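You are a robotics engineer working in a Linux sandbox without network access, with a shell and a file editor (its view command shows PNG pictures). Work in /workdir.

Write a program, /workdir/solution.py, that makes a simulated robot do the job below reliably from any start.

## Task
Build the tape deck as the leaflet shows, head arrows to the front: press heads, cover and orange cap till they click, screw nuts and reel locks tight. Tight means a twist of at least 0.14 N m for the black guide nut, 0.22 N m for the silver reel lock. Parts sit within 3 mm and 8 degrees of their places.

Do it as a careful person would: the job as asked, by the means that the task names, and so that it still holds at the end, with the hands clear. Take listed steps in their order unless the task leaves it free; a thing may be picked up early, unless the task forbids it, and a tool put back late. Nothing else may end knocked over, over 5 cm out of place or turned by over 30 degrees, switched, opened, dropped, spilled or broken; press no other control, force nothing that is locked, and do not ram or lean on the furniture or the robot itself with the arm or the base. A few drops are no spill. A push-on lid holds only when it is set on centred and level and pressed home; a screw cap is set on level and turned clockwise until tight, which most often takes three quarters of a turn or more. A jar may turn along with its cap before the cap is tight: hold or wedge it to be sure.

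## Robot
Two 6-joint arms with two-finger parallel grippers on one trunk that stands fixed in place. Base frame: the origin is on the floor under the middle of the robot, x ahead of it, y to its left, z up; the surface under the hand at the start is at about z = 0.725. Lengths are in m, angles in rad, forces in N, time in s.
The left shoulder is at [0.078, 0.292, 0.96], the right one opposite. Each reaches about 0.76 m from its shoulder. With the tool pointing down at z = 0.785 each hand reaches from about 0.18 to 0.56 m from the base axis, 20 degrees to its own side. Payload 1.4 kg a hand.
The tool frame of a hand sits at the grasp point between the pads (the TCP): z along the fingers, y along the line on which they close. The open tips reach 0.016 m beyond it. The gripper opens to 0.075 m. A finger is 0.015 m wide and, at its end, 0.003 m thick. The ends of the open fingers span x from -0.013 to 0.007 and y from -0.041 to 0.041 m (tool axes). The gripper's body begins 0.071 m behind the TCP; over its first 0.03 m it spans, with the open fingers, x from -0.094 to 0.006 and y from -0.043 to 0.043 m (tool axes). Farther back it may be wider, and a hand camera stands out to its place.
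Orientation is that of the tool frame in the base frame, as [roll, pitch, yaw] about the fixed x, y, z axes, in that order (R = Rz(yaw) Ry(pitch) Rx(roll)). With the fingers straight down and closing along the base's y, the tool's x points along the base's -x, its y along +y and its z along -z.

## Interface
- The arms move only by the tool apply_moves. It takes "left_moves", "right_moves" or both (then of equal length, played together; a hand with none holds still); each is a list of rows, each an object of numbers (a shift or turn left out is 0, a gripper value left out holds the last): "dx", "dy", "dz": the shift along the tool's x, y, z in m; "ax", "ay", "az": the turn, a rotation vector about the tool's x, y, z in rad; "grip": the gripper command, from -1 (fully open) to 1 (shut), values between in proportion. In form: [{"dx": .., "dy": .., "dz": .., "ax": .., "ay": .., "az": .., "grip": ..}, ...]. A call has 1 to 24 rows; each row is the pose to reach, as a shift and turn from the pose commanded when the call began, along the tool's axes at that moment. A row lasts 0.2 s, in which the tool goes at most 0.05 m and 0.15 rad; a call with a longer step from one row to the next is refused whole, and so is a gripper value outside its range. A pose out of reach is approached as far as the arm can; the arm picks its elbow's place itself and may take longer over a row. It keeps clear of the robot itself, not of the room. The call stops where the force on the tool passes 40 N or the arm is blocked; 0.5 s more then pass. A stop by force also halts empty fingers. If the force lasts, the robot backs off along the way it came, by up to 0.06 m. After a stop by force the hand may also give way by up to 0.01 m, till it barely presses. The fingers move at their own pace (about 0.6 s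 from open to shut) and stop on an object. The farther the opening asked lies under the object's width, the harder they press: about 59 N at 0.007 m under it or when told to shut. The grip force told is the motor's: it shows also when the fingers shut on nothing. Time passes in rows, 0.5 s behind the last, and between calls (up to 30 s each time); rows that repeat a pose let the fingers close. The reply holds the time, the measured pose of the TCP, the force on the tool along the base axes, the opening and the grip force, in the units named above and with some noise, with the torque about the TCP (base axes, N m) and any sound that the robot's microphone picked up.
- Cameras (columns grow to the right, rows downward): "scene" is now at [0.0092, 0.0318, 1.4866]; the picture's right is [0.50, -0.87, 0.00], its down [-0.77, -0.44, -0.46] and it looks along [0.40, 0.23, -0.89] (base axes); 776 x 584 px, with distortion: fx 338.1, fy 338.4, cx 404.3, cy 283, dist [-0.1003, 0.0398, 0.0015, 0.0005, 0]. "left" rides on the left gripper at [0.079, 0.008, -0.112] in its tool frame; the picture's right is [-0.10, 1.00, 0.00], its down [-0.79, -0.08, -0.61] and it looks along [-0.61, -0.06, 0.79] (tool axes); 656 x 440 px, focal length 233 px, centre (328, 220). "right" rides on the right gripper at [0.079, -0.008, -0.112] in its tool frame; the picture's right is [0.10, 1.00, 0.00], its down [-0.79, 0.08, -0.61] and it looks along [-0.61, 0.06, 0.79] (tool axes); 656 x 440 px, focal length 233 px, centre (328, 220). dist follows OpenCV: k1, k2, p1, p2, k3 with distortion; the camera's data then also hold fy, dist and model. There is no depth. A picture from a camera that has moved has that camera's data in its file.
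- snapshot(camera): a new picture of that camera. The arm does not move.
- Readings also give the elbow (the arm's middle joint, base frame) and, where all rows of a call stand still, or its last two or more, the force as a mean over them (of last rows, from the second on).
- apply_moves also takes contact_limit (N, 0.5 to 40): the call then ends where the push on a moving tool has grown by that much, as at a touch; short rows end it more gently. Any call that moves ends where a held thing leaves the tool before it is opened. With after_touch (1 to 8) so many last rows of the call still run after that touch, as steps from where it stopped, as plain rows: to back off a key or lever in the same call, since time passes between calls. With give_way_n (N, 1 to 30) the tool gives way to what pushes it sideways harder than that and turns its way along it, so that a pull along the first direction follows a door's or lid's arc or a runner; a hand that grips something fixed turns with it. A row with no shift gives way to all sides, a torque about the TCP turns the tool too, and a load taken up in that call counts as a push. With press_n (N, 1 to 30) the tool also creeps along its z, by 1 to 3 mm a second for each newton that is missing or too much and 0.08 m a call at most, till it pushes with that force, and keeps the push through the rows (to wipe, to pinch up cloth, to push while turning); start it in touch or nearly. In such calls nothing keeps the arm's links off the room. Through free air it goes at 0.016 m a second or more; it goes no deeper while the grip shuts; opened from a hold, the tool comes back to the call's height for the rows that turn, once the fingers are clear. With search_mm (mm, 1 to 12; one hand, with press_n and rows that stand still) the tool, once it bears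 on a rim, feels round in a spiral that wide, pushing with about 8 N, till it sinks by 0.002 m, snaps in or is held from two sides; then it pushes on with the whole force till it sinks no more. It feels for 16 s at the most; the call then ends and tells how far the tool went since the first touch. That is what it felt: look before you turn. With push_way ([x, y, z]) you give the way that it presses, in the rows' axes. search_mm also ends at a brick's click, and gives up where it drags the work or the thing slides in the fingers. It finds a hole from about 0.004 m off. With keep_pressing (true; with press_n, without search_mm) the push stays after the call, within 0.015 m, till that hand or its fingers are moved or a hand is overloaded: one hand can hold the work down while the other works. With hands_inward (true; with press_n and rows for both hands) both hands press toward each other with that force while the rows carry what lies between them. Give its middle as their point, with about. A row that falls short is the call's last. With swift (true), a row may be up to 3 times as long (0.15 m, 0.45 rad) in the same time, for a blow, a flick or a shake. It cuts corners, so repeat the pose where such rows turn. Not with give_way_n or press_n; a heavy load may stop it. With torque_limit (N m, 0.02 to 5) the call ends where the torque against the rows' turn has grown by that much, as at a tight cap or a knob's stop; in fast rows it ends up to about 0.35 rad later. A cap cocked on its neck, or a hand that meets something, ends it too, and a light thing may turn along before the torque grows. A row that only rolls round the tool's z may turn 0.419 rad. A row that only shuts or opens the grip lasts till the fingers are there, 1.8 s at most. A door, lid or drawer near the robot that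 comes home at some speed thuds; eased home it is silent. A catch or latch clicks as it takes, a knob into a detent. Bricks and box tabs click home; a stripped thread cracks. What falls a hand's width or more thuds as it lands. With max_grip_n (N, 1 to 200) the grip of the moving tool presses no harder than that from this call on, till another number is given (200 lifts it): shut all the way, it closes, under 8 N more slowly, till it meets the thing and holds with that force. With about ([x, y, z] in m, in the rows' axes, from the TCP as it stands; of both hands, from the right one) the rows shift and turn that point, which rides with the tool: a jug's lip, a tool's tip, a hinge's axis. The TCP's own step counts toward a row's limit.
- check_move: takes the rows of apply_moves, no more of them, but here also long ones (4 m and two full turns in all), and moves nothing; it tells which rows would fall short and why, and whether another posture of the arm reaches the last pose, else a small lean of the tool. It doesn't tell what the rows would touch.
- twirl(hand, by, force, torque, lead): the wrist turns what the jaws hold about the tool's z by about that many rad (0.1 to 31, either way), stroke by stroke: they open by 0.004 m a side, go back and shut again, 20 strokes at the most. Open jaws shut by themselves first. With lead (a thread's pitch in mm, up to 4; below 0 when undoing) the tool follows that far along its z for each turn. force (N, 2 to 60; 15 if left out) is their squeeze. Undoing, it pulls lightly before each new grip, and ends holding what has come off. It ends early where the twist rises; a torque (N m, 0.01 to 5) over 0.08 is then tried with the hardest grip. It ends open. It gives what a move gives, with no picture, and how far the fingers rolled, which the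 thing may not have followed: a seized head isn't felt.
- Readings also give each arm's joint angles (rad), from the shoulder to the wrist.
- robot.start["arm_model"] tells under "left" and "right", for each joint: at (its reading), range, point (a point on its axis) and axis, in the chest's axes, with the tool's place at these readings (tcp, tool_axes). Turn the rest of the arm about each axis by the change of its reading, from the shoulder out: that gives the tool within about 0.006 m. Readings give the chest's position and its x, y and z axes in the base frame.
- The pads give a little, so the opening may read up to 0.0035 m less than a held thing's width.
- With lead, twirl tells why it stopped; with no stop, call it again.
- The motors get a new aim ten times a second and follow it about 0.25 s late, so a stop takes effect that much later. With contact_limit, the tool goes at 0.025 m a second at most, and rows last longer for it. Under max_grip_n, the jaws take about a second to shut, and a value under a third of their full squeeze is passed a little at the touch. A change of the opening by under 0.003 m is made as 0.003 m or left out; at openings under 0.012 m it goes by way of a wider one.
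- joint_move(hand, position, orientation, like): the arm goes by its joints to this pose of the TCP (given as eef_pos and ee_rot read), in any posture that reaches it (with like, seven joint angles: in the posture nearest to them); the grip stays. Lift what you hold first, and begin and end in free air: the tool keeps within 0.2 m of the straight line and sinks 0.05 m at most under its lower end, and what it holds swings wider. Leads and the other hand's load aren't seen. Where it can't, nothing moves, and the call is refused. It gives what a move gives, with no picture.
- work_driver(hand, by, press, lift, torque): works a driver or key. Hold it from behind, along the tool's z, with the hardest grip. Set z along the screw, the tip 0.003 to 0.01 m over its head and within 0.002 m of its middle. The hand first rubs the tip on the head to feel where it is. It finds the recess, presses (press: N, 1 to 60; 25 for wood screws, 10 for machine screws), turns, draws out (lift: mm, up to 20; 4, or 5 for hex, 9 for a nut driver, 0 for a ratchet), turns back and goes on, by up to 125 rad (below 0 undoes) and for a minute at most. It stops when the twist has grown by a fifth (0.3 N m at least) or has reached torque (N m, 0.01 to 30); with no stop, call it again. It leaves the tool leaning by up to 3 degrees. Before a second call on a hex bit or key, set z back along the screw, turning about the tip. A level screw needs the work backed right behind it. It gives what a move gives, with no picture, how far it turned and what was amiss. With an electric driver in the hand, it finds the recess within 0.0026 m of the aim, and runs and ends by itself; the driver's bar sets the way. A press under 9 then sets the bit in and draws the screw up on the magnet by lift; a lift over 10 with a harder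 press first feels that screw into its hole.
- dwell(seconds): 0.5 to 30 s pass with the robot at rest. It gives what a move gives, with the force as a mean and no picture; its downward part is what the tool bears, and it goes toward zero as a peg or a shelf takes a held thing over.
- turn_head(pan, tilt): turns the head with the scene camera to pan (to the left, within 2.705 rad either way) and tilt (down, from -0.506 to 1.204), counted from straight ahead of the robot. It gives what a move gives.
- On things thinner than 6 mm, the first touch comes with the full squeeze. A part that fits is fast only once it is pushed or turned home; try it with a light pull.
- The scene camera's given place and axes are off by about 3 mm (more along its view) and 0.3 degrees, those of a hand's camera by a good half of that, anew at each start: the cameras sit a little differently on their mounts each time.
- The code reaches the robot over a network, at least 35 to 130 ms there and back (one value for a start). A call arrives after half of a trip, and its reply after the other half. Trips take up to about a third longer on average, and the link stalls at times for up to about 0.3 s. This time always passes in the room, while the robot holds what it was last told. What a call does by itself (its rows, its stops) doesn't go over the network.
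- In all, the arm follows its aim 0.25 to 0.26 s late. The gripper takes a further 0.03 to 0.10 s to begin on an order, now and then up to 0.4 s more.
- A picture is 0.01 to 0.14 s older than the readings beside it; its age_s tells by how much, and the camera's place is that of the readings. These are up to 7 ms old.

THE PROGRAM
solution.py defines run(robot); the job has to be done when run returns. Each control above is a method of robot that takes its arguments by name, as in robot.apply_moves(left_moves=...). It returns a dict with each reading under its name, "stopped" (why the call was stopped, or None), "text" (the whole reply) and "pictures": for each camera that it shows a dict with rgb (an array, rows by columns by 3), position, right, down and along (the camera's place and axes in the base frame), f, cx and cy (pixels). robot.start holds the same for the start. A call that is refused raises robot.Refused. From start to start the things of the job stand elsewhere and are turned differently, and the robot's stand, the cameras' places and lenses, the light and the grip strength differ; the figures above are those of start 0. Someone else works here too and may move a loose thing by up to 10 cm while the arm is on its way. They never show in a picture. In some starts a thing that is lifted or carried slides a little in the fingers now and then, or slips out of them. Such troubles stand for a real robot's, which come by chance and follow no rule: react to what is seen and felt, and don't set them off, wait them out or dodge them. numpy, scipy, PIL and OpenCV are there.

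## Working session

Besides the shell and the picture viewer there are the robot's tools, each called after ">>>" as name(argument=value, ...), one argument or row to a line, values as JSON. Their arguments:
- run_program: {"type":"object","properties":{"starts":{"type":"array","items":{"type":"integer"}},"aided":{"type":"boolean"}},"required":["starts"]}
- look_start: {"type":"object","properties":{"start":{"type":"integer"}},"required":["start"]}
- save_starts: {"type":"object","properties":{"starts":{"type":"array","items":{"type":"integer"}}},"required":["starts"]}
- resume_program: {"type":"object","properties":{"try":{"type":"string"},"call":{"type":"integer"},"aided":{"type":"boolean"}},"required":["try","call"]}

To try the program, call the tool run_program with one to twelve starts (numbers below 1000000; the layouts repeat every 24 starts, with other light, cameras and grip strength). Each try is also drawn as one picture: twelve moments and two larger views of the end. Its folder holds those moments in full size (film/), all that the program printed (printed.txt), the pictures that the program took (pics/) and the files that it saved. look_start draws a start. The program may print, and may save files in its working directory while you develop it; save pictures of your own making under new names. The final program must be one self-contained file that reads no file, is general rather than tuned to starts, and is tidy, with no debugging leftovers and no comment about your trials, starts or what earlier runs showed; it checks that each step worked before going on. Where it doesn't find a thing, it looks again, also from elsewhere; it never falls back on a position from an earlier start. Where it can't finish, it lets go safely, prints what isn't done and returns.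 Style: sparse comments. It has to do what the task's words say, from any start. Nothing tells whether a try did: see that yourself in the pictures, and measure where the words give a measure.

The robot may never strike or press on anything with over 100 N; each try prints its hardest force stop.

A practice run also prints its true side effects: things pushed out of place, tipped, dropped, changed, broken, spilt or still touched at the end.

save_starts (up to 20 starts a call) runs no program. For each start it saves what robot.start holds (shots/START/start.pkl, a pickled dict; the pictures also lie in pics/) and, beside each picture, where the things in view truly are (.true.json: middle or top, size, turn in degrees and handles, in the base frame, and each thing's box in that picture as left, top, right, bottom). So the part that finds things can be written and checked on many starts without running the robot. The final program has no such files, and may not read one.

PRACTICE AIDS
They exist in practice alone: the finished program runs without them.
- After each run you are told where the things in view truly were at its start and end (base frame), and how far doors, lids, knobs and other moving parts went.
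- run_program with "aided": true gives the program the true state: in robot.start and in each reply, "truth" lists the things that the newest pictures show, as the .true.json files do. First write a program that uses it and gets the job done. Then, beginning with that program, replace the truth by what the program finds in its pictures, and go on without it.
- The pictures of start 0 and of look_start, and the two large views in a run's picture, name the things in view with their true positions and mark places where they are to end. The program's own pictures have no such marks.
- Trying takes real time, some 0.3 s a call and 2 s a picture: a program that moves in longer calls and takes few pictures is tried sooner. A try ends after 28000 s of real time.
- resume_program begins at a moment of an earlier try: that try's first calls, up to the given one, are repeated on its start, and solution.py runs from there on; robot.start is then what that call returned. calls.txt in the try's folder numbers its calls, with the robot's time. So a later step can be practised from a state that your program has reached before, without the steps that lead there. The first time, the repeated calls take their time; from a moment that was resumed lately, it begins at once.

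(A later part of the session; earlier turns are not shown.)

```bash
cd /workdir; ls; ls src dev; wc -l src/*; cat src/10_base.py src/60_job.py
```

```text
build.sh
cal.pkl
calib_data.py
core.py
dev
dm.py
dm2.py
dm3.py
geo.py
kfit.py
kin.py
mont.py
ortho.py
pics
runs
sfm.py
shots
solution.py
src
start0
t1.py
t2.py
tab.py
v
dev:
calfit.py
cmp.py
cov.py
crops.py
dyn.py
e3.py
e4.py
e5.py
e6.py
ed.py
exp1.py
exp2.py
fake.py
fallen.py
full.py
l.sh
lg.py
meas.py
o.sh
off.py
old.py
old_job.py
plans.py
probe.py
raw.py
rec.py
reg.py
resurvey.py
rs.sh
scanall.py
show.py
sm.py
smoke.py
trace.py

src:
10_base.py
20_models.py
30_vision.py
35_search.py
40_arm.py
45_plan.py
50_look.py
60_job.py
  137 src/10_base.py
  317 src/20_models.py
  181 src/30_vision.py
  173 src/35_search.py
  343 src/40_arm.py
  231 src/45_plan.py
  286 src/50_look.py
  388 src/60_job.py
 2056 total
"""Builds the tape deck. Lengths are in mm, angles in rad, poses are 4x4 matrices in the base frame."""
import copy
from functools import cached_property, partial

import cv2
import numpy as np
from scipy.ndimage import gaussian_filter1d
from scipy.spatial import ConvexHull
from scipy.spatial.transform import Rotation

DEG = np.pi / 180
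UP = np.array([0., 0., 1.])
TABLE_Z, BOARD_Z, DECK_Z = 725., 737., 787.


class Setback(Exception):
    """Something went wrong that another attempt may get past."""


# ---------------------------------------------------------------- geometry

def frame(at=(0, 0, 0), turn=(0, 0, 0)):
    T = np.eye(4)
    T[:3, :3] = cv2.Rodrigues(np.array(turn, float))[0]
    T[:3, 3] = at
    return T


def spin(angle, at=(0, 0, 0)):
    return frame(at, (0, 0, angle))


def rolled(degrees):
    return frame(turn=(degrees * DEG, 0, 0))


def inv(T):
    return np.linalg.inv(T)


def put(T, points):
    return np.asarray(points, float) @ T[:3, :3].T + T[:3, 3]


def twist(A, B):
    """Shift and turn from pose A to pose B, in the axes they are given in."""
    return np.r_[B[:3, 3] - A[:3, 3], Rotation.from_matrix(B[:3, :3] @ A[:3, :3].T).as_rotvec()]


def nudge(T, step):
    moved = frame(T[:3, 3] + step[:3], step[3:])
    moved[:3, :3] = moved[:3, :3] @ T[:3, :3]
    return moved


def lift(T, height):
    return frame((0, 0, height)) @ T


def swing(T, centre, turn):
    return frame(centre, turn) @ frame(-np.asarray(centre)) @ T


def norm(v):
    return np.linalg.norm(v, axis=-1)


def wrap(angle):
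    return (angle + np.pi) % (2 * np.pi) - np.pi


def yaw_of(T):
    return np.arctan2(T[1, 0], T[0, 0])


def tilt_of(T):
    return np.arccos(np.clip(T[2, 2], -1, 1))


def circle(n):
    a = (np.arange(n) + .5) * 2 * np.pi / n
    return np.c_[np.cos(a), np.sin(a), np.zeros(n)]


def corners(xs, ys, zs):
    return np.array([(x, y, z) for x in xs for y in ys for z in zs], float)


class Solids:
    """Convex pieces, as bounding planes and as points on their edges."""
    FACES = 20

    def __init__(self, planes=None, points=None):
        self.planes = np.zeros((0, self.FACES, 4)) if planes is None else planes
        self.points = np.zeros((0, 3)) if points is None else points

    @classmethod
    def hull(cls, points):
        points = np.asarray(points, float)
        planes = np.unique(ConvexHull(points).equations.round(4), axis=0)
        on = np.abs(points @ planes[:, :3].T + planes[:, 3]) < .05
        outline = [points]
        for i, j in zip(*np.nonzero(np.triu(on.astype(int) @ on.T >= 2, 1))):
            outline.append(np.linspace(points[i], points[j], int(norm(points[i] - points[j]) / 14) + 2)[1:-1])
        return cls(np.resize(planes, (1, cls.FACES, 4)), np.vstack(outline))

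    def __add__(self, other):
        return Solids(np.concatenate([self.planes, other.planes]), np.vstack([self.points, other.points]))

    def at(self, T):
        return Solids(self.planes @ inv(T), put(T, self.points))

    def distance(self, points):
        if not len(self.planes) or not len(points):
            return np.inf
        return (self.planes[..., :3] @ points.T + self.planes[..., 3:]).max(1).min()

    def clearance(self, other):
        return min(self.distance(other.points), other.distance(self.points))

    def top(self, points):
        """The height of the highest piece over or under each point."""
        heights = np.zeros(len(points))
        for planes in self.planes:
            rise = planes[:, 2] + 1e-9
            cut = -(points[:, :2] @ planes[:, :2].T + planes[:, 3]) / rise
            high, low = cut[:, rise > 0].min(1), cut[:, rise < 0].max(1)
            heights = np.where(high > low, np.maximum(heights, high), heights)
        return heights

    def hides(self, eye, points, margin):
        start = (self.planes[..., :3] @ eye + self.planes[..., 3] - margin)[..., None]
        slope = self.planes[..., :3] @ (points - eye).T + 1e-9
        cut = -start / slope
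        enter = np.where(slope < 0, cut, 0).max(1)
        return (enter < np.minimum(np.where(slope > 0, cut, 1).min(1), 1)).any(0)



# ---------------------------------------------------------------- the job

ATTEMPTS = SEARCHES = 6  # for each step
PECKS = [(0, 0), (0, 0), (1.2, 0), (-1.2, 0), (0, 1.2), (0, -1.2)]
PRESENT = .27  # the score from which a part counts as seen on its pin
SPARE_TORQUE = .2  # the joints' friction shows in the torque reading, so that has to pass the leaflet's by this much


class Job(Workplace):
    def __init__(self, robot):
        super().__init__(robot)
        self.felt = None  # the step whose part has been felt to go on
        self.searches = 0

    def holds(self, part):
        return -4.5 < self.arm.opening - part.width(self.arm.pose) < (6 if part.kind.large else 2)

    def choose(self, step):
        if self.searches < SEARCHES and not any(part.kind is step.kind for part in self.loose()):
            self.searches += 1
            self.survey([step.kind], self.lost.get(step.kind, self.arm.pose[:3, 3]))
        parts = [part for part in self.loose() if part.kind is step.kind]
        if not parts:
            raise Setback("it is not to be found")
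        return min(parts, key=lambda part: norm(part.centre - self.seat(step)[:3, 3]) - 500 * (part.score > GOOD))

    def approach(self, step):
        """Brings the open hand above a part of the step's kind; gives the part, and where to take and put it."""
        part, looks = None, 0
        for _ in range(24):
            if part is None:
                part, looks = self.choose(step), 0
            planner = self.planner(part)
            plan = planner.holds(step)
            vantage = planner.vantage(plan[0].pose if plan else None)
            if vantage is None or looks > (4 if plan else 0):
                self.give_up(part)
                part = None
                continue
            way = twist(self.arm.pose, vantage)
            if looks and norm(way[:3]) < 20 + 10 * (looks - 1) and norm(way[3:]) < .4 + .2 * (looks - 1):
                return part, *plan
            self.arm.jaws = plan[0].opening if plan else 40
            self.arm.travel(vantage, max(CRUISE, part.high + 70))
            self.arm.glide(vantage)
            self.go()
            self.arm.learn()
            part, looks = self.inspect(part), looks + 1
        raise Setback("none is found that can be taken")

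    def find_between_fingers(self, part, guess):
        """The part as the last picture shows it, unless the deck hides it."""
        if not self.view.shows(np.eye(4), part.centre[None], self.fixtures()).all():
            return part
        blockers = self.hand() + self.fixtures()
        part = refine(self.view, guess, blockers, self.footing(part)[2] - guess.low)
        if part.score < .1 or self.view.rate(part.kind.shape, part.pose[None], blockers)[1][0] < .3:
            raise Setback("it is not between the fingers")
        return part

    def straddle(self, part, take, touch):
        """Brings the open fingers round the part; a touch on the ground first tells their height."""
        arm, grip = self.arm, frame(-part.centre) @ take.pose
        tips = fingertips(take.pose, take.opening)
        ground = self.ground().top(tips).max()
        lowered = gripper(take.opening).at(lift(take.pose, ground - tips[:, 2].min()))
        touch = touch and not part.kind.large and lowered.clearance(self.planner(part).things) > 3
        for k in range(4):
            wanted = frame(part.centre) @ grip
            arm.line(backed(wanted, 24), 12)
            arm.glide(backed(wanted, 24))
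            if touch:
                part, touch = self.find_between_fingers(part, Part(part.kind, self.feel(ground) @ part.pose)), False
                continue
            arm.sink(24, 6, backed)
            self.look()
            arm.learn()
            part = self.find_between_fingers(part, part)
            miss = twist(arm.pose, frame(part.centre) @ grip)[:3] @ spin(heading_of(grip))[:3, :3]
            if (np.abs(miss - (0, 0, .4)) < (2.2, 3, 1.6 + .3 * k)).all():
                break
        return part

    def pick(self, part, take):
        """Shuts the fingers on the part, again if they have come too high or too low on it, and lifts it."""
        arm, grip = self.arm, frame(-part.centre) @ take.pose
        clear = max(fingertips(take.pose, take.opening)[:, 2].min() - part.low, 0)
        arm.jaws = take.opening
        arm.line(lift(take.pose, ABOVE))
        for k in range(4):
            part = self.straddle(part, Hold(frame(part.centre) @ grip, take.opening), k == 0)
            arm.fingers(0)
            self.go(max_grip_n=200)
            tips = fingertips(arm.pose, arm.opening)[:, 2].min() - part.low
            if self.holds(part) and min(clear, 3.5) - 2.3 < tips < clear + 3.5:
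                break
            arm.fingers(take.opening)
        else:
            raise Setback("the fingers do not get a good hold of it")
        self.forget(part)
        centred = frame((inv(grip)[1, 3] - put(inv(arm.pose), part.centre)[1]) * arm.pose[:3, 1]) @ part.pose
        self.held = Part(part.kind, inv(self.camera) @ centred)
        self.taken = self.held.pose
        self.look()
        self.watch_load((1.5, .6, .5))
        self.taken = self.held.pose
        arm.line(lift(arm.goal, 25), 10)

    def release(self, opening, backwards=False):
        arm, self.held = self.arm, None
        arm.fingers(opening)
        if backwards or abs(arm.goal[2, 1]) > .3:
            arm.line(arm.goal @ frame(-28 * UP), 7)
        arm.line(lift(arm.goal, np.clip(CRUISE + 30 - arm.goal[2, 3], 0, ABOVE)), 10)
        arm.wait(2)
        self.go()

    def set_down(self, place):
        """Lowers the held part on to the table and lets go."""
        arm = self.arm
        if place.pose is None:
            raise Setback("there is no room to set it down")
        part = Part(self.held.kind, place.pose @ inv(arm.pose) @ self.load.pose)
        above = lift(place.pose, 25 + max(TABLE_Z - part.low, -1.5))
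        arm.travel(lift(above, 20), CRUISE + 20)
        arm.glide(above)
        self.look()
        arm.learn()
        arm.glide(above)
        arm.sink(28.5, 4)
        self.go()
        part = self.load
        self.release(place.opening, backwards=True)
        self.lost[part.kind] = part.centre
        self.sightings.append(Part(part.kind, lift(part.pose, TABLE_Z - part.low), .7))

    def fetch(self, step):
        """Takes the step's part so that it can be set on its place, and gives the hold for that."""
        for _ in range(7):
            part, take, place, direct = self.approach(step)
            try:
                self.pick(part, take)
            except Setback:
                self.doubt(part)
                raise
            self.lost.pop(part.kind, None)
            if direct:
                return place
            self.set_down(place)
        raise Setback("it does not come to stand upright")

    def line_up(self, step, turn, aside, shifts):
        """Steers the held part over its pin by sight."""
        arm, reach = self.arm, step.kind.radius if step.kind.turns else 0

        def wanted():
            return frame(aside) @ self.seat(step) @ spin(turn, (0, 0, step.pin + step.hover))

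        for k in range(6):
            arm.glide(wanted() @ inv(self.load.pose) @ arm.pose)
            self.look()
            arm.learn()
            self.watch_load(shifts)
            miss = twist(self.load.pose, wanted())
            if norm(miss[:2]) + reach * abs(miss[5]) < (.45 if step.fixing == "click" else .7) + .08 * k and miss[2] < 3:
                break

    def depth(self, step):
        """How far the held part is on its pin."""
        return step.pin - self.offset(step)[2]

    def aim_at_depth(self, step, depth, pace):
        """Aims straight up or down, at where the held part would be so far on its pin."""
        arm = self.arm
        arm.line(lift(arm.goal, arm.pose[2, 3] - arm.goal[2, 3] + self.depth(step) - depth), pace)

    def peck(self, step):
        self.arm.sink((7 if step.fixing else 10) - self.depth(step), 2.5)
        self.go()
        return self.depth(step)

    def click_home(self, step):
        """Presses harder and harder; tells whether the part has clicked."""
        arm = self.arm
        arm.heard = ""
        for force in (21, 27, 32):
            arm.press(self.load.centre, force)
            stopped = arm.go()
            if "snap" in arm.heard:
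                return True
            if stopped or force > 25 and self.depth(step) < 1.5:
                break
        return False

    def start_thread(self, step):
        """Turns the part as far as the hand can go; tells whether it then holds against a light pull."""
        arm, foot = self.arm, self.seat(step)[:3, 3]
        headings = self.planner().free_headings(foot, step.kind.tips + 4, pitch_of(arm.pose), step.kind.size[0])
        span = np.clip(-arm.turn_to(headings[0]), 0, 3.3) if headings else 0
        arm.arc(foot, -span * UP, .14)
        self.aim_at_depth(step, -18, 4)
        arm.wait()
        self.go()
        if self.depth(step) > -7:
            arm.line(lift(arm.goal, -18), 9)
            return True
        arm.arc(foot, span * UP, .14)
        self.go()
        return False

    def lower(self, step):
        """Takes the part down its pin; tells whether it has come to its seat."""
        self.arm.sink(self.arm.goal[2, 3] - self.arm.pose[2, 3] + self.offset(step)[2] + 4, 5)
        self.go()
        if self.offset(step)[2] > 3:
            self.arm.press(self.load.centre, 8)
            self.go()
        return self.offset(step)[2] < 3.5 and self.holds(self.load)

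    def set_on(self, step, place):
        """Gets the held part on to its pin: lowered to its seat, clicked home, or started on its thread."""
        arm, kind = self.arm, step.kind
        turn = yaw_of(inv(self.seat(step)) @ place.pose @ inv(arm.pose) @ self.load.pose)
        if kind.turns:
            turn = min(kind.turns, key=lambda other: abs(wrap(other - turn)))
        arm.travel(lift(self.seat(step) @ spin(turn), 58 - step.seat[2, 3]) @ inv(self.load.pose) @ arm.pose, CRUISE)
        arm.wait(2)
        if self.look() < .4:
            raise Setback("the deck is not where it was")
        shifts = (.6, .4, .6)
        self.watch_load(shifts)
        self.aim_at_depth(step, -step.hover - 8, 12)
        for aside in PECKS:
            self.line_up(step, turn, put(spin(heading_of(arm.pose)), (*aside, 0)), shifts)
            depth = self.peck(step)
            rested = inv(self.camera) @ lift(self.load.pose, depth)
            fix = {None: self.lower, "click": self.click_home, "screw": self.start_thread}[step.fixing]
            if depth > (-2.5 if step.fixing else 5.5) and fix(step):
                self.felt = step
                return
            self.aim_at_depth(step, -step.hover - 6, 8)
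            arm.settle()
            if -7 < depth < 5.5 and not kind.large:
                self.held.pose, self.taken, shifts = rested, rested, (1.5, .5, .2)
        self.go()
        raise Setback("it does not go on")

    def tighten(self, step, foot):
        """Twists the part in growing steps; tells whether it has come to bear well over the leaflet's torque."""
        for turn in np.arange(1.5, 6, .6) * DEG:
            self.arm.arc(foot, -turn * UP, turn / 2.5)
            if self.arm.go(max_grip_n=200):
                break
            if self.arm.torque[2] > step.torque + SPARE_TORQUE:
                return True
        return False

    def regrip(self, foot, heading, pitch, opening):
        """Lets go of a part on its thread, and takes it again from this heading."""
        arm = self.arm
        arm.fingers(opening)
        arm.settle()
        back = arm.turn_to(heading)
        arm.line(frame(foot) @ grasp_axis(4, heading - back, pitch), 8)
        arm.arc(foot, back * UP, .28)
        self.go(swift=True)
        arm.shake()
        arm.fingers(0)
        self.go(max_grip_n=25)

    def screw(self, step):
        arm, self.held = self.arm, None
        planner, foot, opening = self.planner(), self.seat(step)[:3, 3], step.kind.size[0] + 22
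        runs = {pitch: planner.free_headings(foot, 4, pitch, opening) for pitch in PITCHES[PITCHES >= 0]}
        pitch = max(runs, key=lambda pitch: min(len(runs[pitch]), 20) - 6 * pitch)
        if len(runs[pitch]) < 4:
            raise Setback("there is no room to turn it")
        headings = runs[pitch][max(0, len(runs[pitch]) - 20) // 2:][:20]
        span, stiff = headings[-1] - headings[0], False
        for _ in range(int(10 * 2 * np.pi / span)):
            self.regrip(foot, headings[-1], pitch, opening)
            if not self.holds(Part(step.kind, self.seat(step))):
                self.felt = None
                raise Setback("it has come off its thread")
            if stiff and self.tighten(step, foot):
                return self.release(opening)
            arm.goal = lift(arm.goal, -3)
            arm.arc(foot, arm.turn_to(headings[0]) * UP, .14)
            stiff = arm.go(torque_limit=.12, max_grip_n=25) or arm.torque[2] > .2
        raise Setback("it does not get tight")

    def finish(self, step):
        """Looks at the step's pin, and tells whether its part is there for good; one that sits amiss counts as loose."""
        self.look()
        part, kind, felt = self.sitting(step), step.kind, self.felt is step
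        if step.fixing == "screw" and (felt or part.score > PRESENT):
            self.screw(step)
            return True
        if part.score < (GOOD if felt else PRESENT):
            return felt
        miss = twist(self.seat(step), part.pose)
        askew = min(abs(wrap(miss[5] - turn)) for turn in kind.turns) if kind.turns else 0
        if miss[2] < 3.5 and askew < 8 * DEG and (felt or step.fixing is None):
            return True
        self.sightings.append(Part(kind, part.pose))
        return False

    def mount(self, step):
        self.felt = None
        place = self.fetch(step)
        self.set_on(step, place)
        if step.fixing == "screw":
            return self.screw(step)
        self.release(place.opening)
        if not self.finish(step):
            self.lost[step.kind] = self.seat(step)[:3, 3]
            raise Setback("it does not sit on its place")

    def recover(self, step):
        """Gets the hand clear; what it still holds stays on its pin, or else goes on the table."""
        arm = self.arm
        arm.cancel()
        holding = self.held and self.holds(self.load)
        if holding and (self.depth(step) < 0 or norm(self.offset(step)[:2]) > 4):
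            return self.set_down(self.planner().free_spot(pitch_of(arm.pose), arm.opening))
        if self.held:
            self.lost[step.kind] = self.load.centre
        self.release(arm.jaws or min(arm.opening + 15, 75))

    def resume(self, step):
        """After a setback: gets clear, and tells whether the step could be finished with a part already on its pin."""
        self.recover(step)
        for first in (True, False):
            overlook = self.planner().overlook(step)
            if overlook.pose is None:
                return False
            self.arm.jaws = overlook.opening
            self.arm.travel(overlook.pose, CRUISE)
            self.arm.wait(2)
            if self.look() >= .4 or not first:
                return self.finish(step)
            self.orient()

    def persist(self, name, action):
        """Tries the action until it gets past its setbacks; it is told whether there has been one."""
        for attempt in range(ATTEMPTS):
            try:
                return action(attempt > 0)
            except Setback as setback:
                print(f"{name}: {setback}")
                for arm in self.arms:
                    arm.cancel()
        raise Setback(f"the {name} has failed {ATTEMPTS} times")

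    def prepare(self, again):
        self.orient()
        self.feel_deck()
        if not (again and self.sightings):
            self.survey(KINDS)

    def carry_out(self, step):
        self.searches = 0
        self.persist(step.kind.name, lambda again: again and self.resume(step) or self.mount(step))

    def build(self):
        self.persist("first look", self.prepare)
        while self.todo:
            self.carry_out(self.todo[0])
            self.tick_off()

    def withdraw(self):
        if self.arm:
            if self.todo:
                self.recover(self.todo[0])
            self.arm.park()
            self.go()


def run(robot):
    job = Job(robot)
    for stage in (job.build, job.withdraw):
        try:
            stage()
        except (Setback, robot.Refused) as trouble:
            print(f"Stopped: {trouble}")
    print("Not done: " + ", ".join(step.kind.name for step in job.todo) if job.todo else "The deck is built.")
```

```bash
cd /workdir; cat src/50_look.py src/45_plan.py
```

```text
# ---------------------------------------------------------------- what is where

GOOD = .45  # the score from which a part counts as recognised


class Workplace:
    """Keeps track of the deck, the loose parts and the part in the hand."""

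    def __init__(self, robot):
        self.robot = robot
        self.arms = [Arm(robot, side) for side in ("left", "right")]
        self.arm = self.board = self.view = None
        self.todo, self.done = list(LEAFLET), []
        self.rig = DECK  # with the parts that are done
        self.sightings, self.mistakes = [], []
        self.held = None  # the part in the fingers, in the camera's frame
        self.taken = None  # its pose when that was last known well
        self.lost = {}  # where parts of a kind have left the fingers

    @property
    def deck(self):
        return self.arm.calibration.deck

    @property
    def camera(self):
        return self.arm.calibration.camera(self.arm.q)

    @property
    def load(self):
        return Part(self.held.kind, self.camera @ self.held.pose)

    def seat(self, step):
        return self.deck @ step.seat

    def offset(self, step):
        """Where the held part's foot is, from its place."""
        return self.load.pose[:3, 3] - self.seat(step)[:3, 3]

    def built(self):
        return sum((step.kind.shape.solids.at(self.seat(step)) for step in self.done), Solids())

    def hand(self):
        return gripper(self.arm.opening).at(self.arm.pose)

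    def fixtures(self):
        return self.rig.solids.at(self.deck) + STAND.at(self.board) + BODY

    def ground(self):
        return TABLE + BOARD.solids.at(self.board)

    def needed(self, kind):
        return sum(step.kind is kind for step in self.todo) - bool(self.held and self.held.kind is kind)

    def loose(self):
        """The best sightings that agree with each other and with the leaflet's count."""
        parts = []
        for part in sorted(self.sightings, key=lambda part: -part.merit):
            if (sum(other.kind is part.kind for other in parts) < self.needed(part.kind)
                    and not any(part.overlaps(other) for other in parts)):
                parts.append(part)
        return parts

    def missing(self, kinds):
        found = [part.kind for part in self.loose() if part.score > GOOD]
        return [kind for kind in kinds if found.count(kind) < self.needed(kind)]

    def forget(self, part):
        self.sightings = [other for other in self.sightings if not other.overlaps(part)]

    def give_up(self, part):
        self.forget(part)
        self.mistakes.append(part)

    def doubt(self, part):
        """A sighting that has let the hand down twice is dropped."""
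        if any(part.overlaps(other) for other in self.mistakes):
            self.forget(part)
        self.mistakes.append(part)

    def tick_off(self):
        step = self.todo.pop(0)
        self.done.append(step)
        self.rig = self.rig.carrying(step.kind.shape.solids.at(step.seat))
        self.sightings = [part for part in self.sightings if norm((part.centre - self.seat(step)[:3, 3])[:2]) > 10]

    def planner(self, part=None):
        others = [other.solids for other in self.loose() if part is None or not other.overlaps(part)]
        return Planner(self.arm, self.view, self.rig, self.ground(), sum(others, self.fixtures()), part)

    def go(self, **options):
        stopped = self.arm.go(**options)
        if stopped:
            raise Setback(stopped)

    def glance(self):
        """The deck and the board as the scene camera sees them; the head turns if it has to."""
        for pan in (None, .5, 0, -.5):
            if pan is not None:
                self.robot.turn_head(pan=pan, tilt=1.)
            view = View(self.robot.snapshot(camera="scene")["pictures"]["scene"])
            deck = find_deck(view, self.rig)
            board = None if deck is None else find_board(view, deck)
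            if board is not None:
                return deck, board
        raise Setback("the deck is not to be seen")

    def orient(self):
        """Finds the deck with the scene camera, and calibrates the nearer arm on it."""
        for arm in self.arms:
            arm.park()
            arm.go()
        deck, board = self.glance()
        arm = self.arm = self.arm or self.arms[int(deck[1, 3] < 0)]
        self.board = spin(yaw_of(board), (*board[:2, 3], BOARD_Z))
        arm.calibration.deck = spin(yaw_of(deck), (*deck[:2, 3], DECK_Z))
        arm.calibration.forget()
        for k, (shift, heading) in enumerate([((-90, 0, 175), 0), ((-80, 60, 115), -50), ((-80, -60, 115), 50)]):
            arm.travel(frame(self.deck[:3, 3] + shift) @ tool_turn(heading * DEG, 10 * DEG), CRUISE)
            arm.wait(2)
            self.go()
            self.view = arm.snapshot()
            if k == 0:
                doubt = arm.calibration.doubt(arm.q)
                arm.calibration.saw(arm.q, lock_on(self.view, self.rig, self.deck, doubt, self.hand()))
                arm.calibration.forget()
                self.view.pose = self.camera
            if self.align() < .6:
                raise Setback("the hand's camera does not find the deck")
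            if k == 0:
                slate = self.rig.faces["slate"][:, :3]
                slate = slate[self.view.shows(self.deck, slate, self.hand() + self.built())]
                arm.gain = SLATE / np.median(self.view.pick(self.view.rgb, self.deck, slate), axis=0)

    def align(self):
        """Corrects the calibration by the deck in the last picture; gives the share of its edges that were found."""
        calibration, q, step = self.arm.calibration, self.arm.q, self.todo[0]
        cover = self.load if self.held else Part(step.kind, self.seat(step))
        doubt = calibration.doubt(q)
        fit = self.view.fit(self.rig, self.deck, doubt, self.hand() + cover.solids)
        surprise = twist(self.deck, fit.pose)
        if surprise @ np.linalg.solve(doubt, surprise) > 40:
            return 0
        if fit.share >= (.6 if fit.hits >= 40 else .7) and fit.hits >= 15:
            calibration.saw(q, fit)
            self.view.pose = self.camera
        return fit.share

    def look(self):
        self.go()
        self.view = self.arm.snapshot()
        return self.align()

    def feel(self, height):
        """Sinks after a glide until the fingertips rest on a surface of this height; gives the correction that makes."""
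        arm = self.arm
        arm.sink(fingertips(arm.goal, arm.jaws)[:, 2].min() - height - 4, 7)
        arm.sink(11, 3)
        self.look()
        before, tips = arm.pose, fingertips(arm.pose, arm.opening)
        if abs(tips[:, 2].min() - height) < 5.5:
            arm.calibration.touched(arm.q, tips[tips[:, 2].argmin()], height)
            self.view.pose = self.camera
        return arm.pose @ inv(before)

    def feel_deck(self):
        """A touch on the deck's bare middle tells how far the fingertips are from the camera."""
        above = frame(self.deck[:3, 3]) @ grasp_axis(20, 0, 20 * DEG)
        self.arm.jaws = 20
        self.arm.travel(above, CRUISE)
        self.arm.glide(above)
        self.feel(self.deck[2, 3])

    def footing(self, part):
        """The point that the part rests over."""
        ground = self.ground().top(part.centre[None])[0]
        return np.array([*part.centre[:2], ground if abs(ground - part.low) < 6 else part.low])

    def floor_plan(self):
        """A grid of points on whatever a part may lie on."""
        xs, ys = np.arange(180, 740, 3.), self.board[1, 3] + np.arange(-600, 600, 3.)
        grid = np.stack(np.meshgrid(xs, ys, 0), -1)[:, :, 0]
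        tops = (self.ground() + self.rig.solids.at(self.deck)).top(grid.reshape(-1, 3))
        grid[..., 2] = tops.reshape(grid.shape[:2])
        return grid

    def may_lie(self, kind, spots):
        """Only a part that was lost above the deck may lie on it."""
        lost = self.lost.get(kind, np.zeros(3))
        return (spots[:, 2] < BOARD_Z + 10) | (lost[2] > DECK_Z) & (norm((spots - lost)[:, :2]) < 200)

    def match(self, view, blockers, kind, spot, reach, fallen):
        """How a part of this kind fits in best near the spot; it counts as fallen only if that fits clearly better."""
        part = recognise(view, kind, spot, reach, blockers, kind.standing)
        if fallen and kind.fallen and part.score < .7:
            ledge = spot[2] > BOARD_Z + 5 or np.ptp(self.ground().top(spot + (kind.radius + reach) * circle(8))) > 5
            for turns, margin in ((kind.fallen, 1.12), (kind.leaning if ledge else [], 1.35)):
                other = recognise(view, kind, spot, reach, blockers, turns)
                part = other if other.score > margin * part.score else part
        if (self.ground() + self.rig.solids.at(self.deck)).distance(part.solids.points) < -5 - 5 * kind.large:
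            part.score /= 2
        if spot[2] > BOARD_Z + 5:
            part.score *= min(1, 1.3 - transparency(view, part, self.deck, self.hand()))
        return part

    def scan(self, view, blockers, floor, kinds, thorough=False):
        blockers = sum((part.solids for part in self.loose() if thorough and part.score > GOOD), blockers)
        for kind in kinds:
            for by_colour in (True, False)[:1 + thorough]:
                spots = likely_spots(view, kind, floor, blockers, by_colour)
                spots = spots[self.may_lie(kind, spots)]
                for spot in spots[:3 if kind.large and thorough else 5 if kind.turns or thorough else 9]:
                    part = self.match(view, blockers, kind, spot, max(12 if thorough else 7, kind.size[0] / 4.5), thorough)
                    if part.score > .25 and blockers.distance(part.centre[None]) > 3:
                        part.score *= .6 ** sum(other.kind is kind and other.overlaps(part) for other in self.mistakes)
                        self.sightings.append(part)

    def survey(self, kinds, near=None):
        """Looks over the table, each time where least is known, until these kinds of parts are found."""
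        floor, planner = self.floor_plan(), self.planner()
        cells = floor[::8, ::8].reshape(-1, 3) + 8 * UP
        unknown = np.exp(-(norm(cells - self.board[:3, 3]) / 480) ** 4) * (1 + (cells[:, 2] > BOARD_Z))
        if near is not None:
            unknown = .2 * unknown + np.exp(-(norm((cells - near)[:, :2]) / 130) ** 2)
        unknown *= np.any([self.may_lie(kind, cells) for kind in kinds], axis=0)
        lookouts = list(planner.lookouts(self.board[:3, 3]))
        covers = np.array([planner.seen(T, cells, gripper(self.arm.opening).at(T) + self.fixtures())
                           * np.clip((400 - norm(cells - put(T, self.arm.calibration.lens()[:3, 3]))) / 80, 0, .9)
                           for T in lookouts])
        views = []
        for count in range(1, 15):
            k = (covers @ unknown).argmax()
            unknown = unknown * (1 - covers[k])
            covers[k] = 0
            self.arm.travel(lookouts[k], CRUISE)
            self.arm.wait(2)
            self.look()
            views.append((self.view, self.hand() + self.fixtures()))
            self.scan(*views[-1], floor, [kind for kind in KINDS if self.needed(kind)])
            while views and (near is not None or count >= 6):
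                self.scan(*views.pop(), floor, self.missing(kinds), thorough=True)
            if not self.missing(kinds):
                break

    def inspect(self, part):
        """Replaces what was known of the part's surroundings by a close look; gives the part as it shows now."""
        self.look()
        view, blockers = self.view, self.hand() + self.fixtures()
        blockers = sum((other.solids for other in self.loose() if not other.overlaps(part)), blockers)
        self.forget(part)
        spot, ray = self.footing(part), part.centre - view.pose[:3, 3]
        guesses = [self.match(view, blockers, kind, spot, 8, False)
                   for kind in KINDS if self.needed(kind) and kind is not part.kind]
        spots = [spot + ray * (level - spot[2]) / ray[2] for level in (TABLE_Z, BOARD_Z) if 5 < abs(level - spot[2]) < 20]
        spots = [spot] + [other for other in spots if abs(self.ground().top(other[None])[0] - other[2]) < 1]
        found = max((self.match(view, blockers, part.kind, spot, 12, True) for spot in spots), key=lambda guess: guess.score)
        axis = found.pose[:3, 2]
        if axis @ part.pose[:3, 2] < -.9 and abs(axis @ ray) < .35 * norm(ray) and not part.kind.large:
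            found = Part(part.kind, swing(found.pose, found.centre, np.pi * UP), found.score)  # its ends do not show
        self.sightings = [other for other in self.sightings if other.kind is not part.kind or not other.overlaps(found)]
        self.sightings += [guess for guess in guesses + [found] if guess.score > .3]
        if found in self.loose():
            return found
        self.mistakes.append(part)
        self.scan(view, blockers, self.floor_plan(), [part.kind])

    def watch_load(self, shifts):
        """Finds the held part between the fingers; the doubts are along the heading, across it and upwards."""
        kind, blockers = self.held.kind, self.hand() + self.fixtures()
        turns = (.5, 2, 3) if kind.turns else (.5, 1, .01) if self.load.upright else (.5, 2, 2)
        doubt, guesses = spread(shifts, turns, heading_of(self.arm.pose)), []
        for slide in (0, 4.5, -4.5, -9):
            pose = self.view.fit(kind.shape, lift(self.camera @ self.taken, slide), doubt, blockers, (4, 3, 2, 2)).pose
            score = self.view.score(kind.shape, pose[None], blockers)[0]
            guesses.append(Part(kind, inv(self.camera) @ pose, score / (1.5 if slide else 1)))
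        self.held = max(guesses, key=lambda guess: guess.score)

    def sitting(self, step):
        """The step's part as it shows on its pin in the last picture."""
        blockers, kind = self.hand() + self.built(), step.kind
        poses = np.array([self.seat(step) @ spin(turn, (0, 0, height))
                          for height in np.arange(0, step.pin) for turn in ((0, np.pi) if kind.turns else [0])])
        pose = poses[self.view.score(kind.shape, poses, blockers).argmax()]
        doubt = spread((.4, .4, 2), (.5, .5, 2 if kind.turns else .01))
        pose = self.view.fit(kind.shape, pose, doubt, blockers, (3, 2)).pose
        return Part(kind, pose, self.view.score(kind.shape, pose[None], blockers)[0])


# ---------------------------------------------------------------- planning

CRUISE = 880.  # the TCP's height on its way
ABOVE = 45.  # how far above its grip the hand looks at a part
HEADINGS = np.arange(0, 360, 15) * DEG
PITCHES = np.arange(-45, 51, 5) * DEG
SLACKS = 0, 3, 6  # by how much the hand may come nearer to things if there is no other way


def grasp(centre, low, heading, pitch):
    """The tool aims at the centre, with the lowest corner of its fingertips at the height low."""
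    depth = (centre[2] - low - 7.5 * abs(np.sin(pitch))) / np.cos(pitch)
    return frame(centre) @ tool_turn(heading, pitch) @ frame((0, 0, depth - 16))


def grasp_axis(low, heading, pitch):
    """A grasp of something that stands on the origin."""
    return grasp((low + 6 * np.cos(pitch) + 7.5 * abs(np.sin(pitch))) * UP, low, heading, pitch)


def cover_grips(side, *pitches):
    """The tool in the cover's frame: across its width from the top or from below, or pinching a long edge."""
    ways = [(heading, pitch * DEG) for heading in (0, np.pi) for pitch in pitches or range(-40, 51, 10)]
    if side == "edge":
        return [rolled(-90) @ grasp(np.array([along, -22, 16]), 8, *way) for along in (0, -15, 15) for way in ways]
    return [grasp_axis(COVER.tips, *way) if side == "top" else rolled(180) @ grasp_axis(-26.5, *way) for way in ways]


class Hold:
    """A pose of the tool, how wide its fingers are to open there, and how awkward that is."""

    def __init__(self, pose=None, opening=0., cost=np.inf):
        self.pose, self.opening, self.cost = pose, opening, cost


class Planner:
    """Chooses holds that the arm reaches with room to spare, and from which its camera sees the work."""

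    def __init__(self, arm, view, rig, ground, things, part=None):
        self.arm, self.view, self.rig, self.ground, self.things, self.part = arm, view, rig, ground, things, part
        self.deck, self.slack = arm.calibration.deck, 0

    def strain(self, T, rise=30.):
        q, lifted = (self.arm.calibration.reading(lift(T, height)) for height in (0, rise))
        room = min(leeway(q), leeway(lifted) + .06)
        return 3 / room + 4 * abs(q[5]) + 10 * abs(q[4]) + 3 * norm(q - self.arm.q) if room > .06 else np.inf

    def risk(self, T, opening):
        hand = (gripper(opening) + CAMERA_BOX).at(T)
        gaps = np.array([hand.at(frame(4 * UP)).clearance(self.ground), hand.clearance(self.things) + self.slack])
        return (40 / gaps).sum() if gaps.min() > 1.5 else np.inf

    def seen(self, T, points, blockers):
        return self.view.moved(T @ self.arm.calibration.lens()).shows(np.eye(4), points, blockers)

    def part_unseen(self, T):
        points = self.part.centre + self.part.kind.size.min() / 3 * circle(6)
        return 60 * (~self.seen(lift(T, ABOVE), points, self.things)).mean()

    def vantage(self, T):
        """From where to look at the part before taking it with the tool at T, if that is known; None if out of reach."""
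        if T is not None and self.part_unseen(T) <= 15:
            return lift(T, ABOVE)
        turn = tool_turn(self.arm.bearing(self.part.centre), 0) if T is None else T
        over = frame((*self.part.centre[:2], max(self.part.centre[2], self.part.high - 14)))
        poses = [over @ tool_turn(heading, pitch) for heading in HEADINGS for pitch in PITCHES]
        costs = [self.strain(A, ABOVE) for A in poses]
        costs = [cost + 5 * self.part_unseen(A) + self.risk(lift(A, ABOVE), 40) + 20 * norm(twist(turn, A)[3:])
                 if cost < np.inf else cost for cost, A in zip(costs, poses)]
        return lift(poses[np.argmin(costs)], ABOVE) if min(costs) < np.inf else None

    def deck_unseen(self, step, T):
        points, T = put(self.deck, self.rig.edges[::4, :3]), lift(T, 20)
        blockers = gripper(25).at(T) + step.kind.shape.solids.at(lift(self.deck @ step.seat, step.pin))
        return 600 / (self.seen(T, points[norm(points - T[:3, 3]) < 200], blockers).sum() + 5)

    def hindrance(self, step, T):
        """What speaks against setting a part on from here: a poor view, or no room to start a thread."""
        turned = [swing(T, put(self.deck, step.seat[:3, 3]), -turn * UP) for turn in (.5, 1, 1.5) if step.fixing == "screw"]
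        return self.deck_unseen(step, T) + 25 * sum(self.strain(A, 0) + self.risk(A, step.kind.size[0]) > 80 for A in turned)

    def best(self, poses, width, blindness=None):
        best = Hold()
        for strain, T in sorted(((self.strain(T), T) for T in poses), key=lambda pair: pair[0]):
            if strain >= best.cost - 15:
                break
            strain += blindness(T) if blindness else 0
            for margin in (18, 12, 7):
                if strain + 120 / margin < best.cost - 8:
                    cost = strain + 120 / margin + self.risk(T, width + margin)
                    if cost < best.cost:
                        best = Hold(T, width + margin, cost)
        return best

    def direct(self, step):
        """Holds that take the upright part and set it on its place."""
        kind, seat = step.kind, self.deck @ step.seat
        turns = [spin(turn) for turn in kind.turns or HEADINGS]
        sides = {0: 0}
        if kind.turns == [0]:
            sides = {90: 0, -90: 0, 0: 25, 180: 25}
        shifts = {(0, 0, 0): 0, (0, 0, 4): 20, (3.5, 0, 7): 80}
        grips = [(abs(pitch) / DEG + sides[side] + shifts[shift], spin(side * DEG) @ frame(shift) @ grasp_axis(kind.tips, 0, pitch))
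                 for pitch in PITCHES[PITCHES > -.3] for shift in shifts for side in sides
                 if kind.tips + shift[2] < kind.size[2] - 3]
        best = np.inf, None, None
        for extra, grip in sorted(grips, key=lambda pair: pair[0]):
            if extra + 60 < best[0]:
                width = self.part.width(self.part.pose @ grip)
                take = self.best([self.part.pose @ turn @ grip for turn in turns], width, self.part_unseen)
                if extra + take.cost + 30 < best[0]:
                    place = self.best([seat @ turn @ grip for turn in turns], width, partial(self.hindrance, step))
                    if extra + take.cost + place.cost < best[0]:
                        best = extra + take.cost + place.cost, take, place
        return best[1:]

    def free_spots(self):
        """Poses on the table where a part can be set down."""
        spots = corners((245, 295), np.arange(-300, 301, 50), [TABLE_Z]) + self.arm.linkage.base * (0, 1, 0)
        room = np.array([self.things.distance(spot[None] + 12 * UP) for spot in spots])
        return [spin(heading, spot) for spot in spots[room > min(75, .8 * room.max())] for heading in HEADINGS[::2]]

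    def free_spot(self, pitch, width):
        grip = grasp_axis(2, 0, np.clip(pitch, *PITCHES[[0, -1]]))
        return self.best([spot @ grip for spot in self.free_spots()], width)

    def transfer(self, grips, targets):
        """The best holds that take the cover with one of the grips and set it down in one of the poses."""
        best, options = (np.inf, None, None), []
        leans = {0, 3.3 * self.slack * DEG, -3.3 * self.slack * DEG}  # the squeeze turns it by so much
        for grip in grips:
            width = self.part.width(self.part.pose @ grip)
            takes = [self.part.pose @ spin(turn) @ swing(grip, put(grip, 8 * UP), (lean, 0, 0))
                     for turn in COVER.turns for lean in leans]
            takes = [T for T in takes if T[2, 2] < -.5 and abs(T[2, 1]) < .87]
            options.append((self.best(takes, width, self.part_unseen), grip, width))
        for take, grip, width in sorted(options, key=lambda option: option[0].cost):
            if take.cost + 25 < best[0]:
                place = self.best([T for T in np.reshape(targets, (-1, 4, 4)) @ grip if T[2, 2] < -.4], width)
                if take.cost + place.cost < best[0]:
                    best = take.cost + place.cost, take, place
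        return best[1:]

    def lodgings(self, turn, onward):
        """Poses for the cover on the table, turned like this (in degrees), from which one of the onward grips takes it."""
        poses = np.array(self.free_spots()) @ resting(COVER, frame(turn=np.array(turn) * DEG), np.zeros(3))
        return [T for T in poses if self.best([A for A in T @ onward if A[2, 2] < -.6], 38).cost < 45]

    def turn_cover(self):
        """A fallen cover is stood on its end, and from there on its legs; else it is brought out into the open."""
        ends = [T for tip in (87, -87) for T in self.lodgings((0, tip, 0), cover_grips("top", 40, 50))]
        ways = [(cover_grips("below") + cover_grips("edge"), ends),
                (cover_grips("below"), self.lodgings((180, 0, 0), cover_grips("below", 40))),
                (cover_grips("edge"), self.lodgings((48, 0, 0), cover_grips("edge", 40)))]
        upright = cover_grips("top"), self.lodgings((0, 0, 0), cover_grips("top", 20))
        if abs(self.part.pose[2, 0]) > .8 or tilt_of(self.part.pose) < 38 * DEG:
            ways.insert(0, upright)
        elif self.slack == SLACKS[-1]:
            ways.append(upright)
        return next((holds for holds in (self.transfer(*way) for way in ways) if holds[0]), (None, None))

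    def by_table(self):
        """Holds that take the part and set it down on the table, more upright than it was."""
        part, axis = self.part, self.part.pose[:3, 2]
        tilt = tilt_of(part.pose)
        if np.sin(tilt) > .3:
            headings = np.arctan2(axis[1], axis[0]) + HEADINGS[::6]
        else:
            headings = yaw_of(part.pose) + HEADINGS[::6 if part.kind.turns else 1]
        wanted = np.pi / 2 if tilt > 150 * DEG else 0
        toppling = np.arctan2(*part.kind.size[[0, 2]])
        spots = [self.free_spot(pitch, part.kind.size[0]) for pitch in PITCHES]
        best = np.inf, None, None
        for heading in headings:
            for pitch in PITCHES:
                for raised in (0, 4, 8):
                    low = max(part.low + 1.5, part.centre[2] - 13) + raised
                    T = grasp(part.centre + max(0, low + 8 - part.centre[2]) * UP, low, heading, pitch)
                    tilts = np.array([tilt_of(tool_turn(0, then) @ inv(T) @ part.pose) for then in PITCHES])
                    misses = np.minimum(tilts, np.pi - tilts) if part.kind.reversible else np.abs(tilts - wanted)
                    costs = 300 * np.minimum(misses / toppling, 1) ** 2 + [spot.cost for spot in spots] + 8 * raised
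                    if costs.min() + 25 < best[0] and part.width(T) < 55 and low < part.centre[2] + 3:
                        take = self.best([T], part.width(T), self.part_unseen)
                        if costs.min() + take.cost < best[0]:
                            best = costs.min() + take.cost, take, spots[costs.argmin()]
        return best[1:]

    def holds(self, step):
        """Where to take the part, where to put it, and whether that is its place; None if there is no way."""
        part, tilt = self.part, tilt_of(self.part.pose) / DEG
        for self.slack in SLACKS:
            take, place = self.direct(step) if tilt < (38 if part.kind.large else 10) else (None, None)
            if take and part.upright and self.seen(take.pose, part.centre[None], self.things).all():
                return take, place, True
            if take:
                return take, self.free_spot(pitch_of(inv(part.pose) @ take.pose), part.width(take.pose)), False
            if part.kind is COVER or not part.kind.large:
                take, place = self.turn_cover() if part.kind is COVER else self.by_table()
            if take:
                return take, place, False

    def overlook(self, step):
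        """From where to look at a step's place."""
        seat = self.deck @ step.seat
        rim = put(seat, step.kind.size[1] / 2 * circle(8) + step.kind.middle)
        poses = [frame(seat[:3, 3]) @ grasp_axis(step.kind.tips + height, heading, pitch) for height in (ABOVE, 2 * ABOVE)
                 for heading in HEADINGS[::2] for pitch in PITCHES[PITCHES >= 0][::2]]
        return self.best(poses, step.kind.size[:2].min(), lambda T: self.deck_unseen(step, T) + .2 * (T[2, 3] - seat[2, 3])
                         + 80 * (~self.seen(T, rim, self.things)).mean())

    def free_headings(self, foot, low, pitch, opening):
        """The longest run of headings, counter-clockwise, through which the hand can turn about an upright axis."""
        runs = [[]]
        for heading in self.arm.bearing(foot) + np.arange(-130, 131, 10) * DEG:
            T = frame(foot) @ grasp_axis(low, heading, pitch)
            if self.strain(T, 0) + self.risk(T, opening) < 80:
                runs[-1].append(heading)
            else:
                runs.append([])
        return max(runs, key=len)

    def lookouts(self, middle):
        for point in corners((250, 360, 470, 580), middle[1] + np.arange(-450, 451, 75), [CRUISE]):
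            for turn in (-1.2, -.6, 0, .6, 1.2):
                for pitch in (0, .25, .5, .7):
                    T = frame(point) @ tool_turn(self.arm.bearing(point) + turn, pitch)
                    if self.strain(T, 0) + self.risk(T, 75) < 45:
                        yield T
                        break
```

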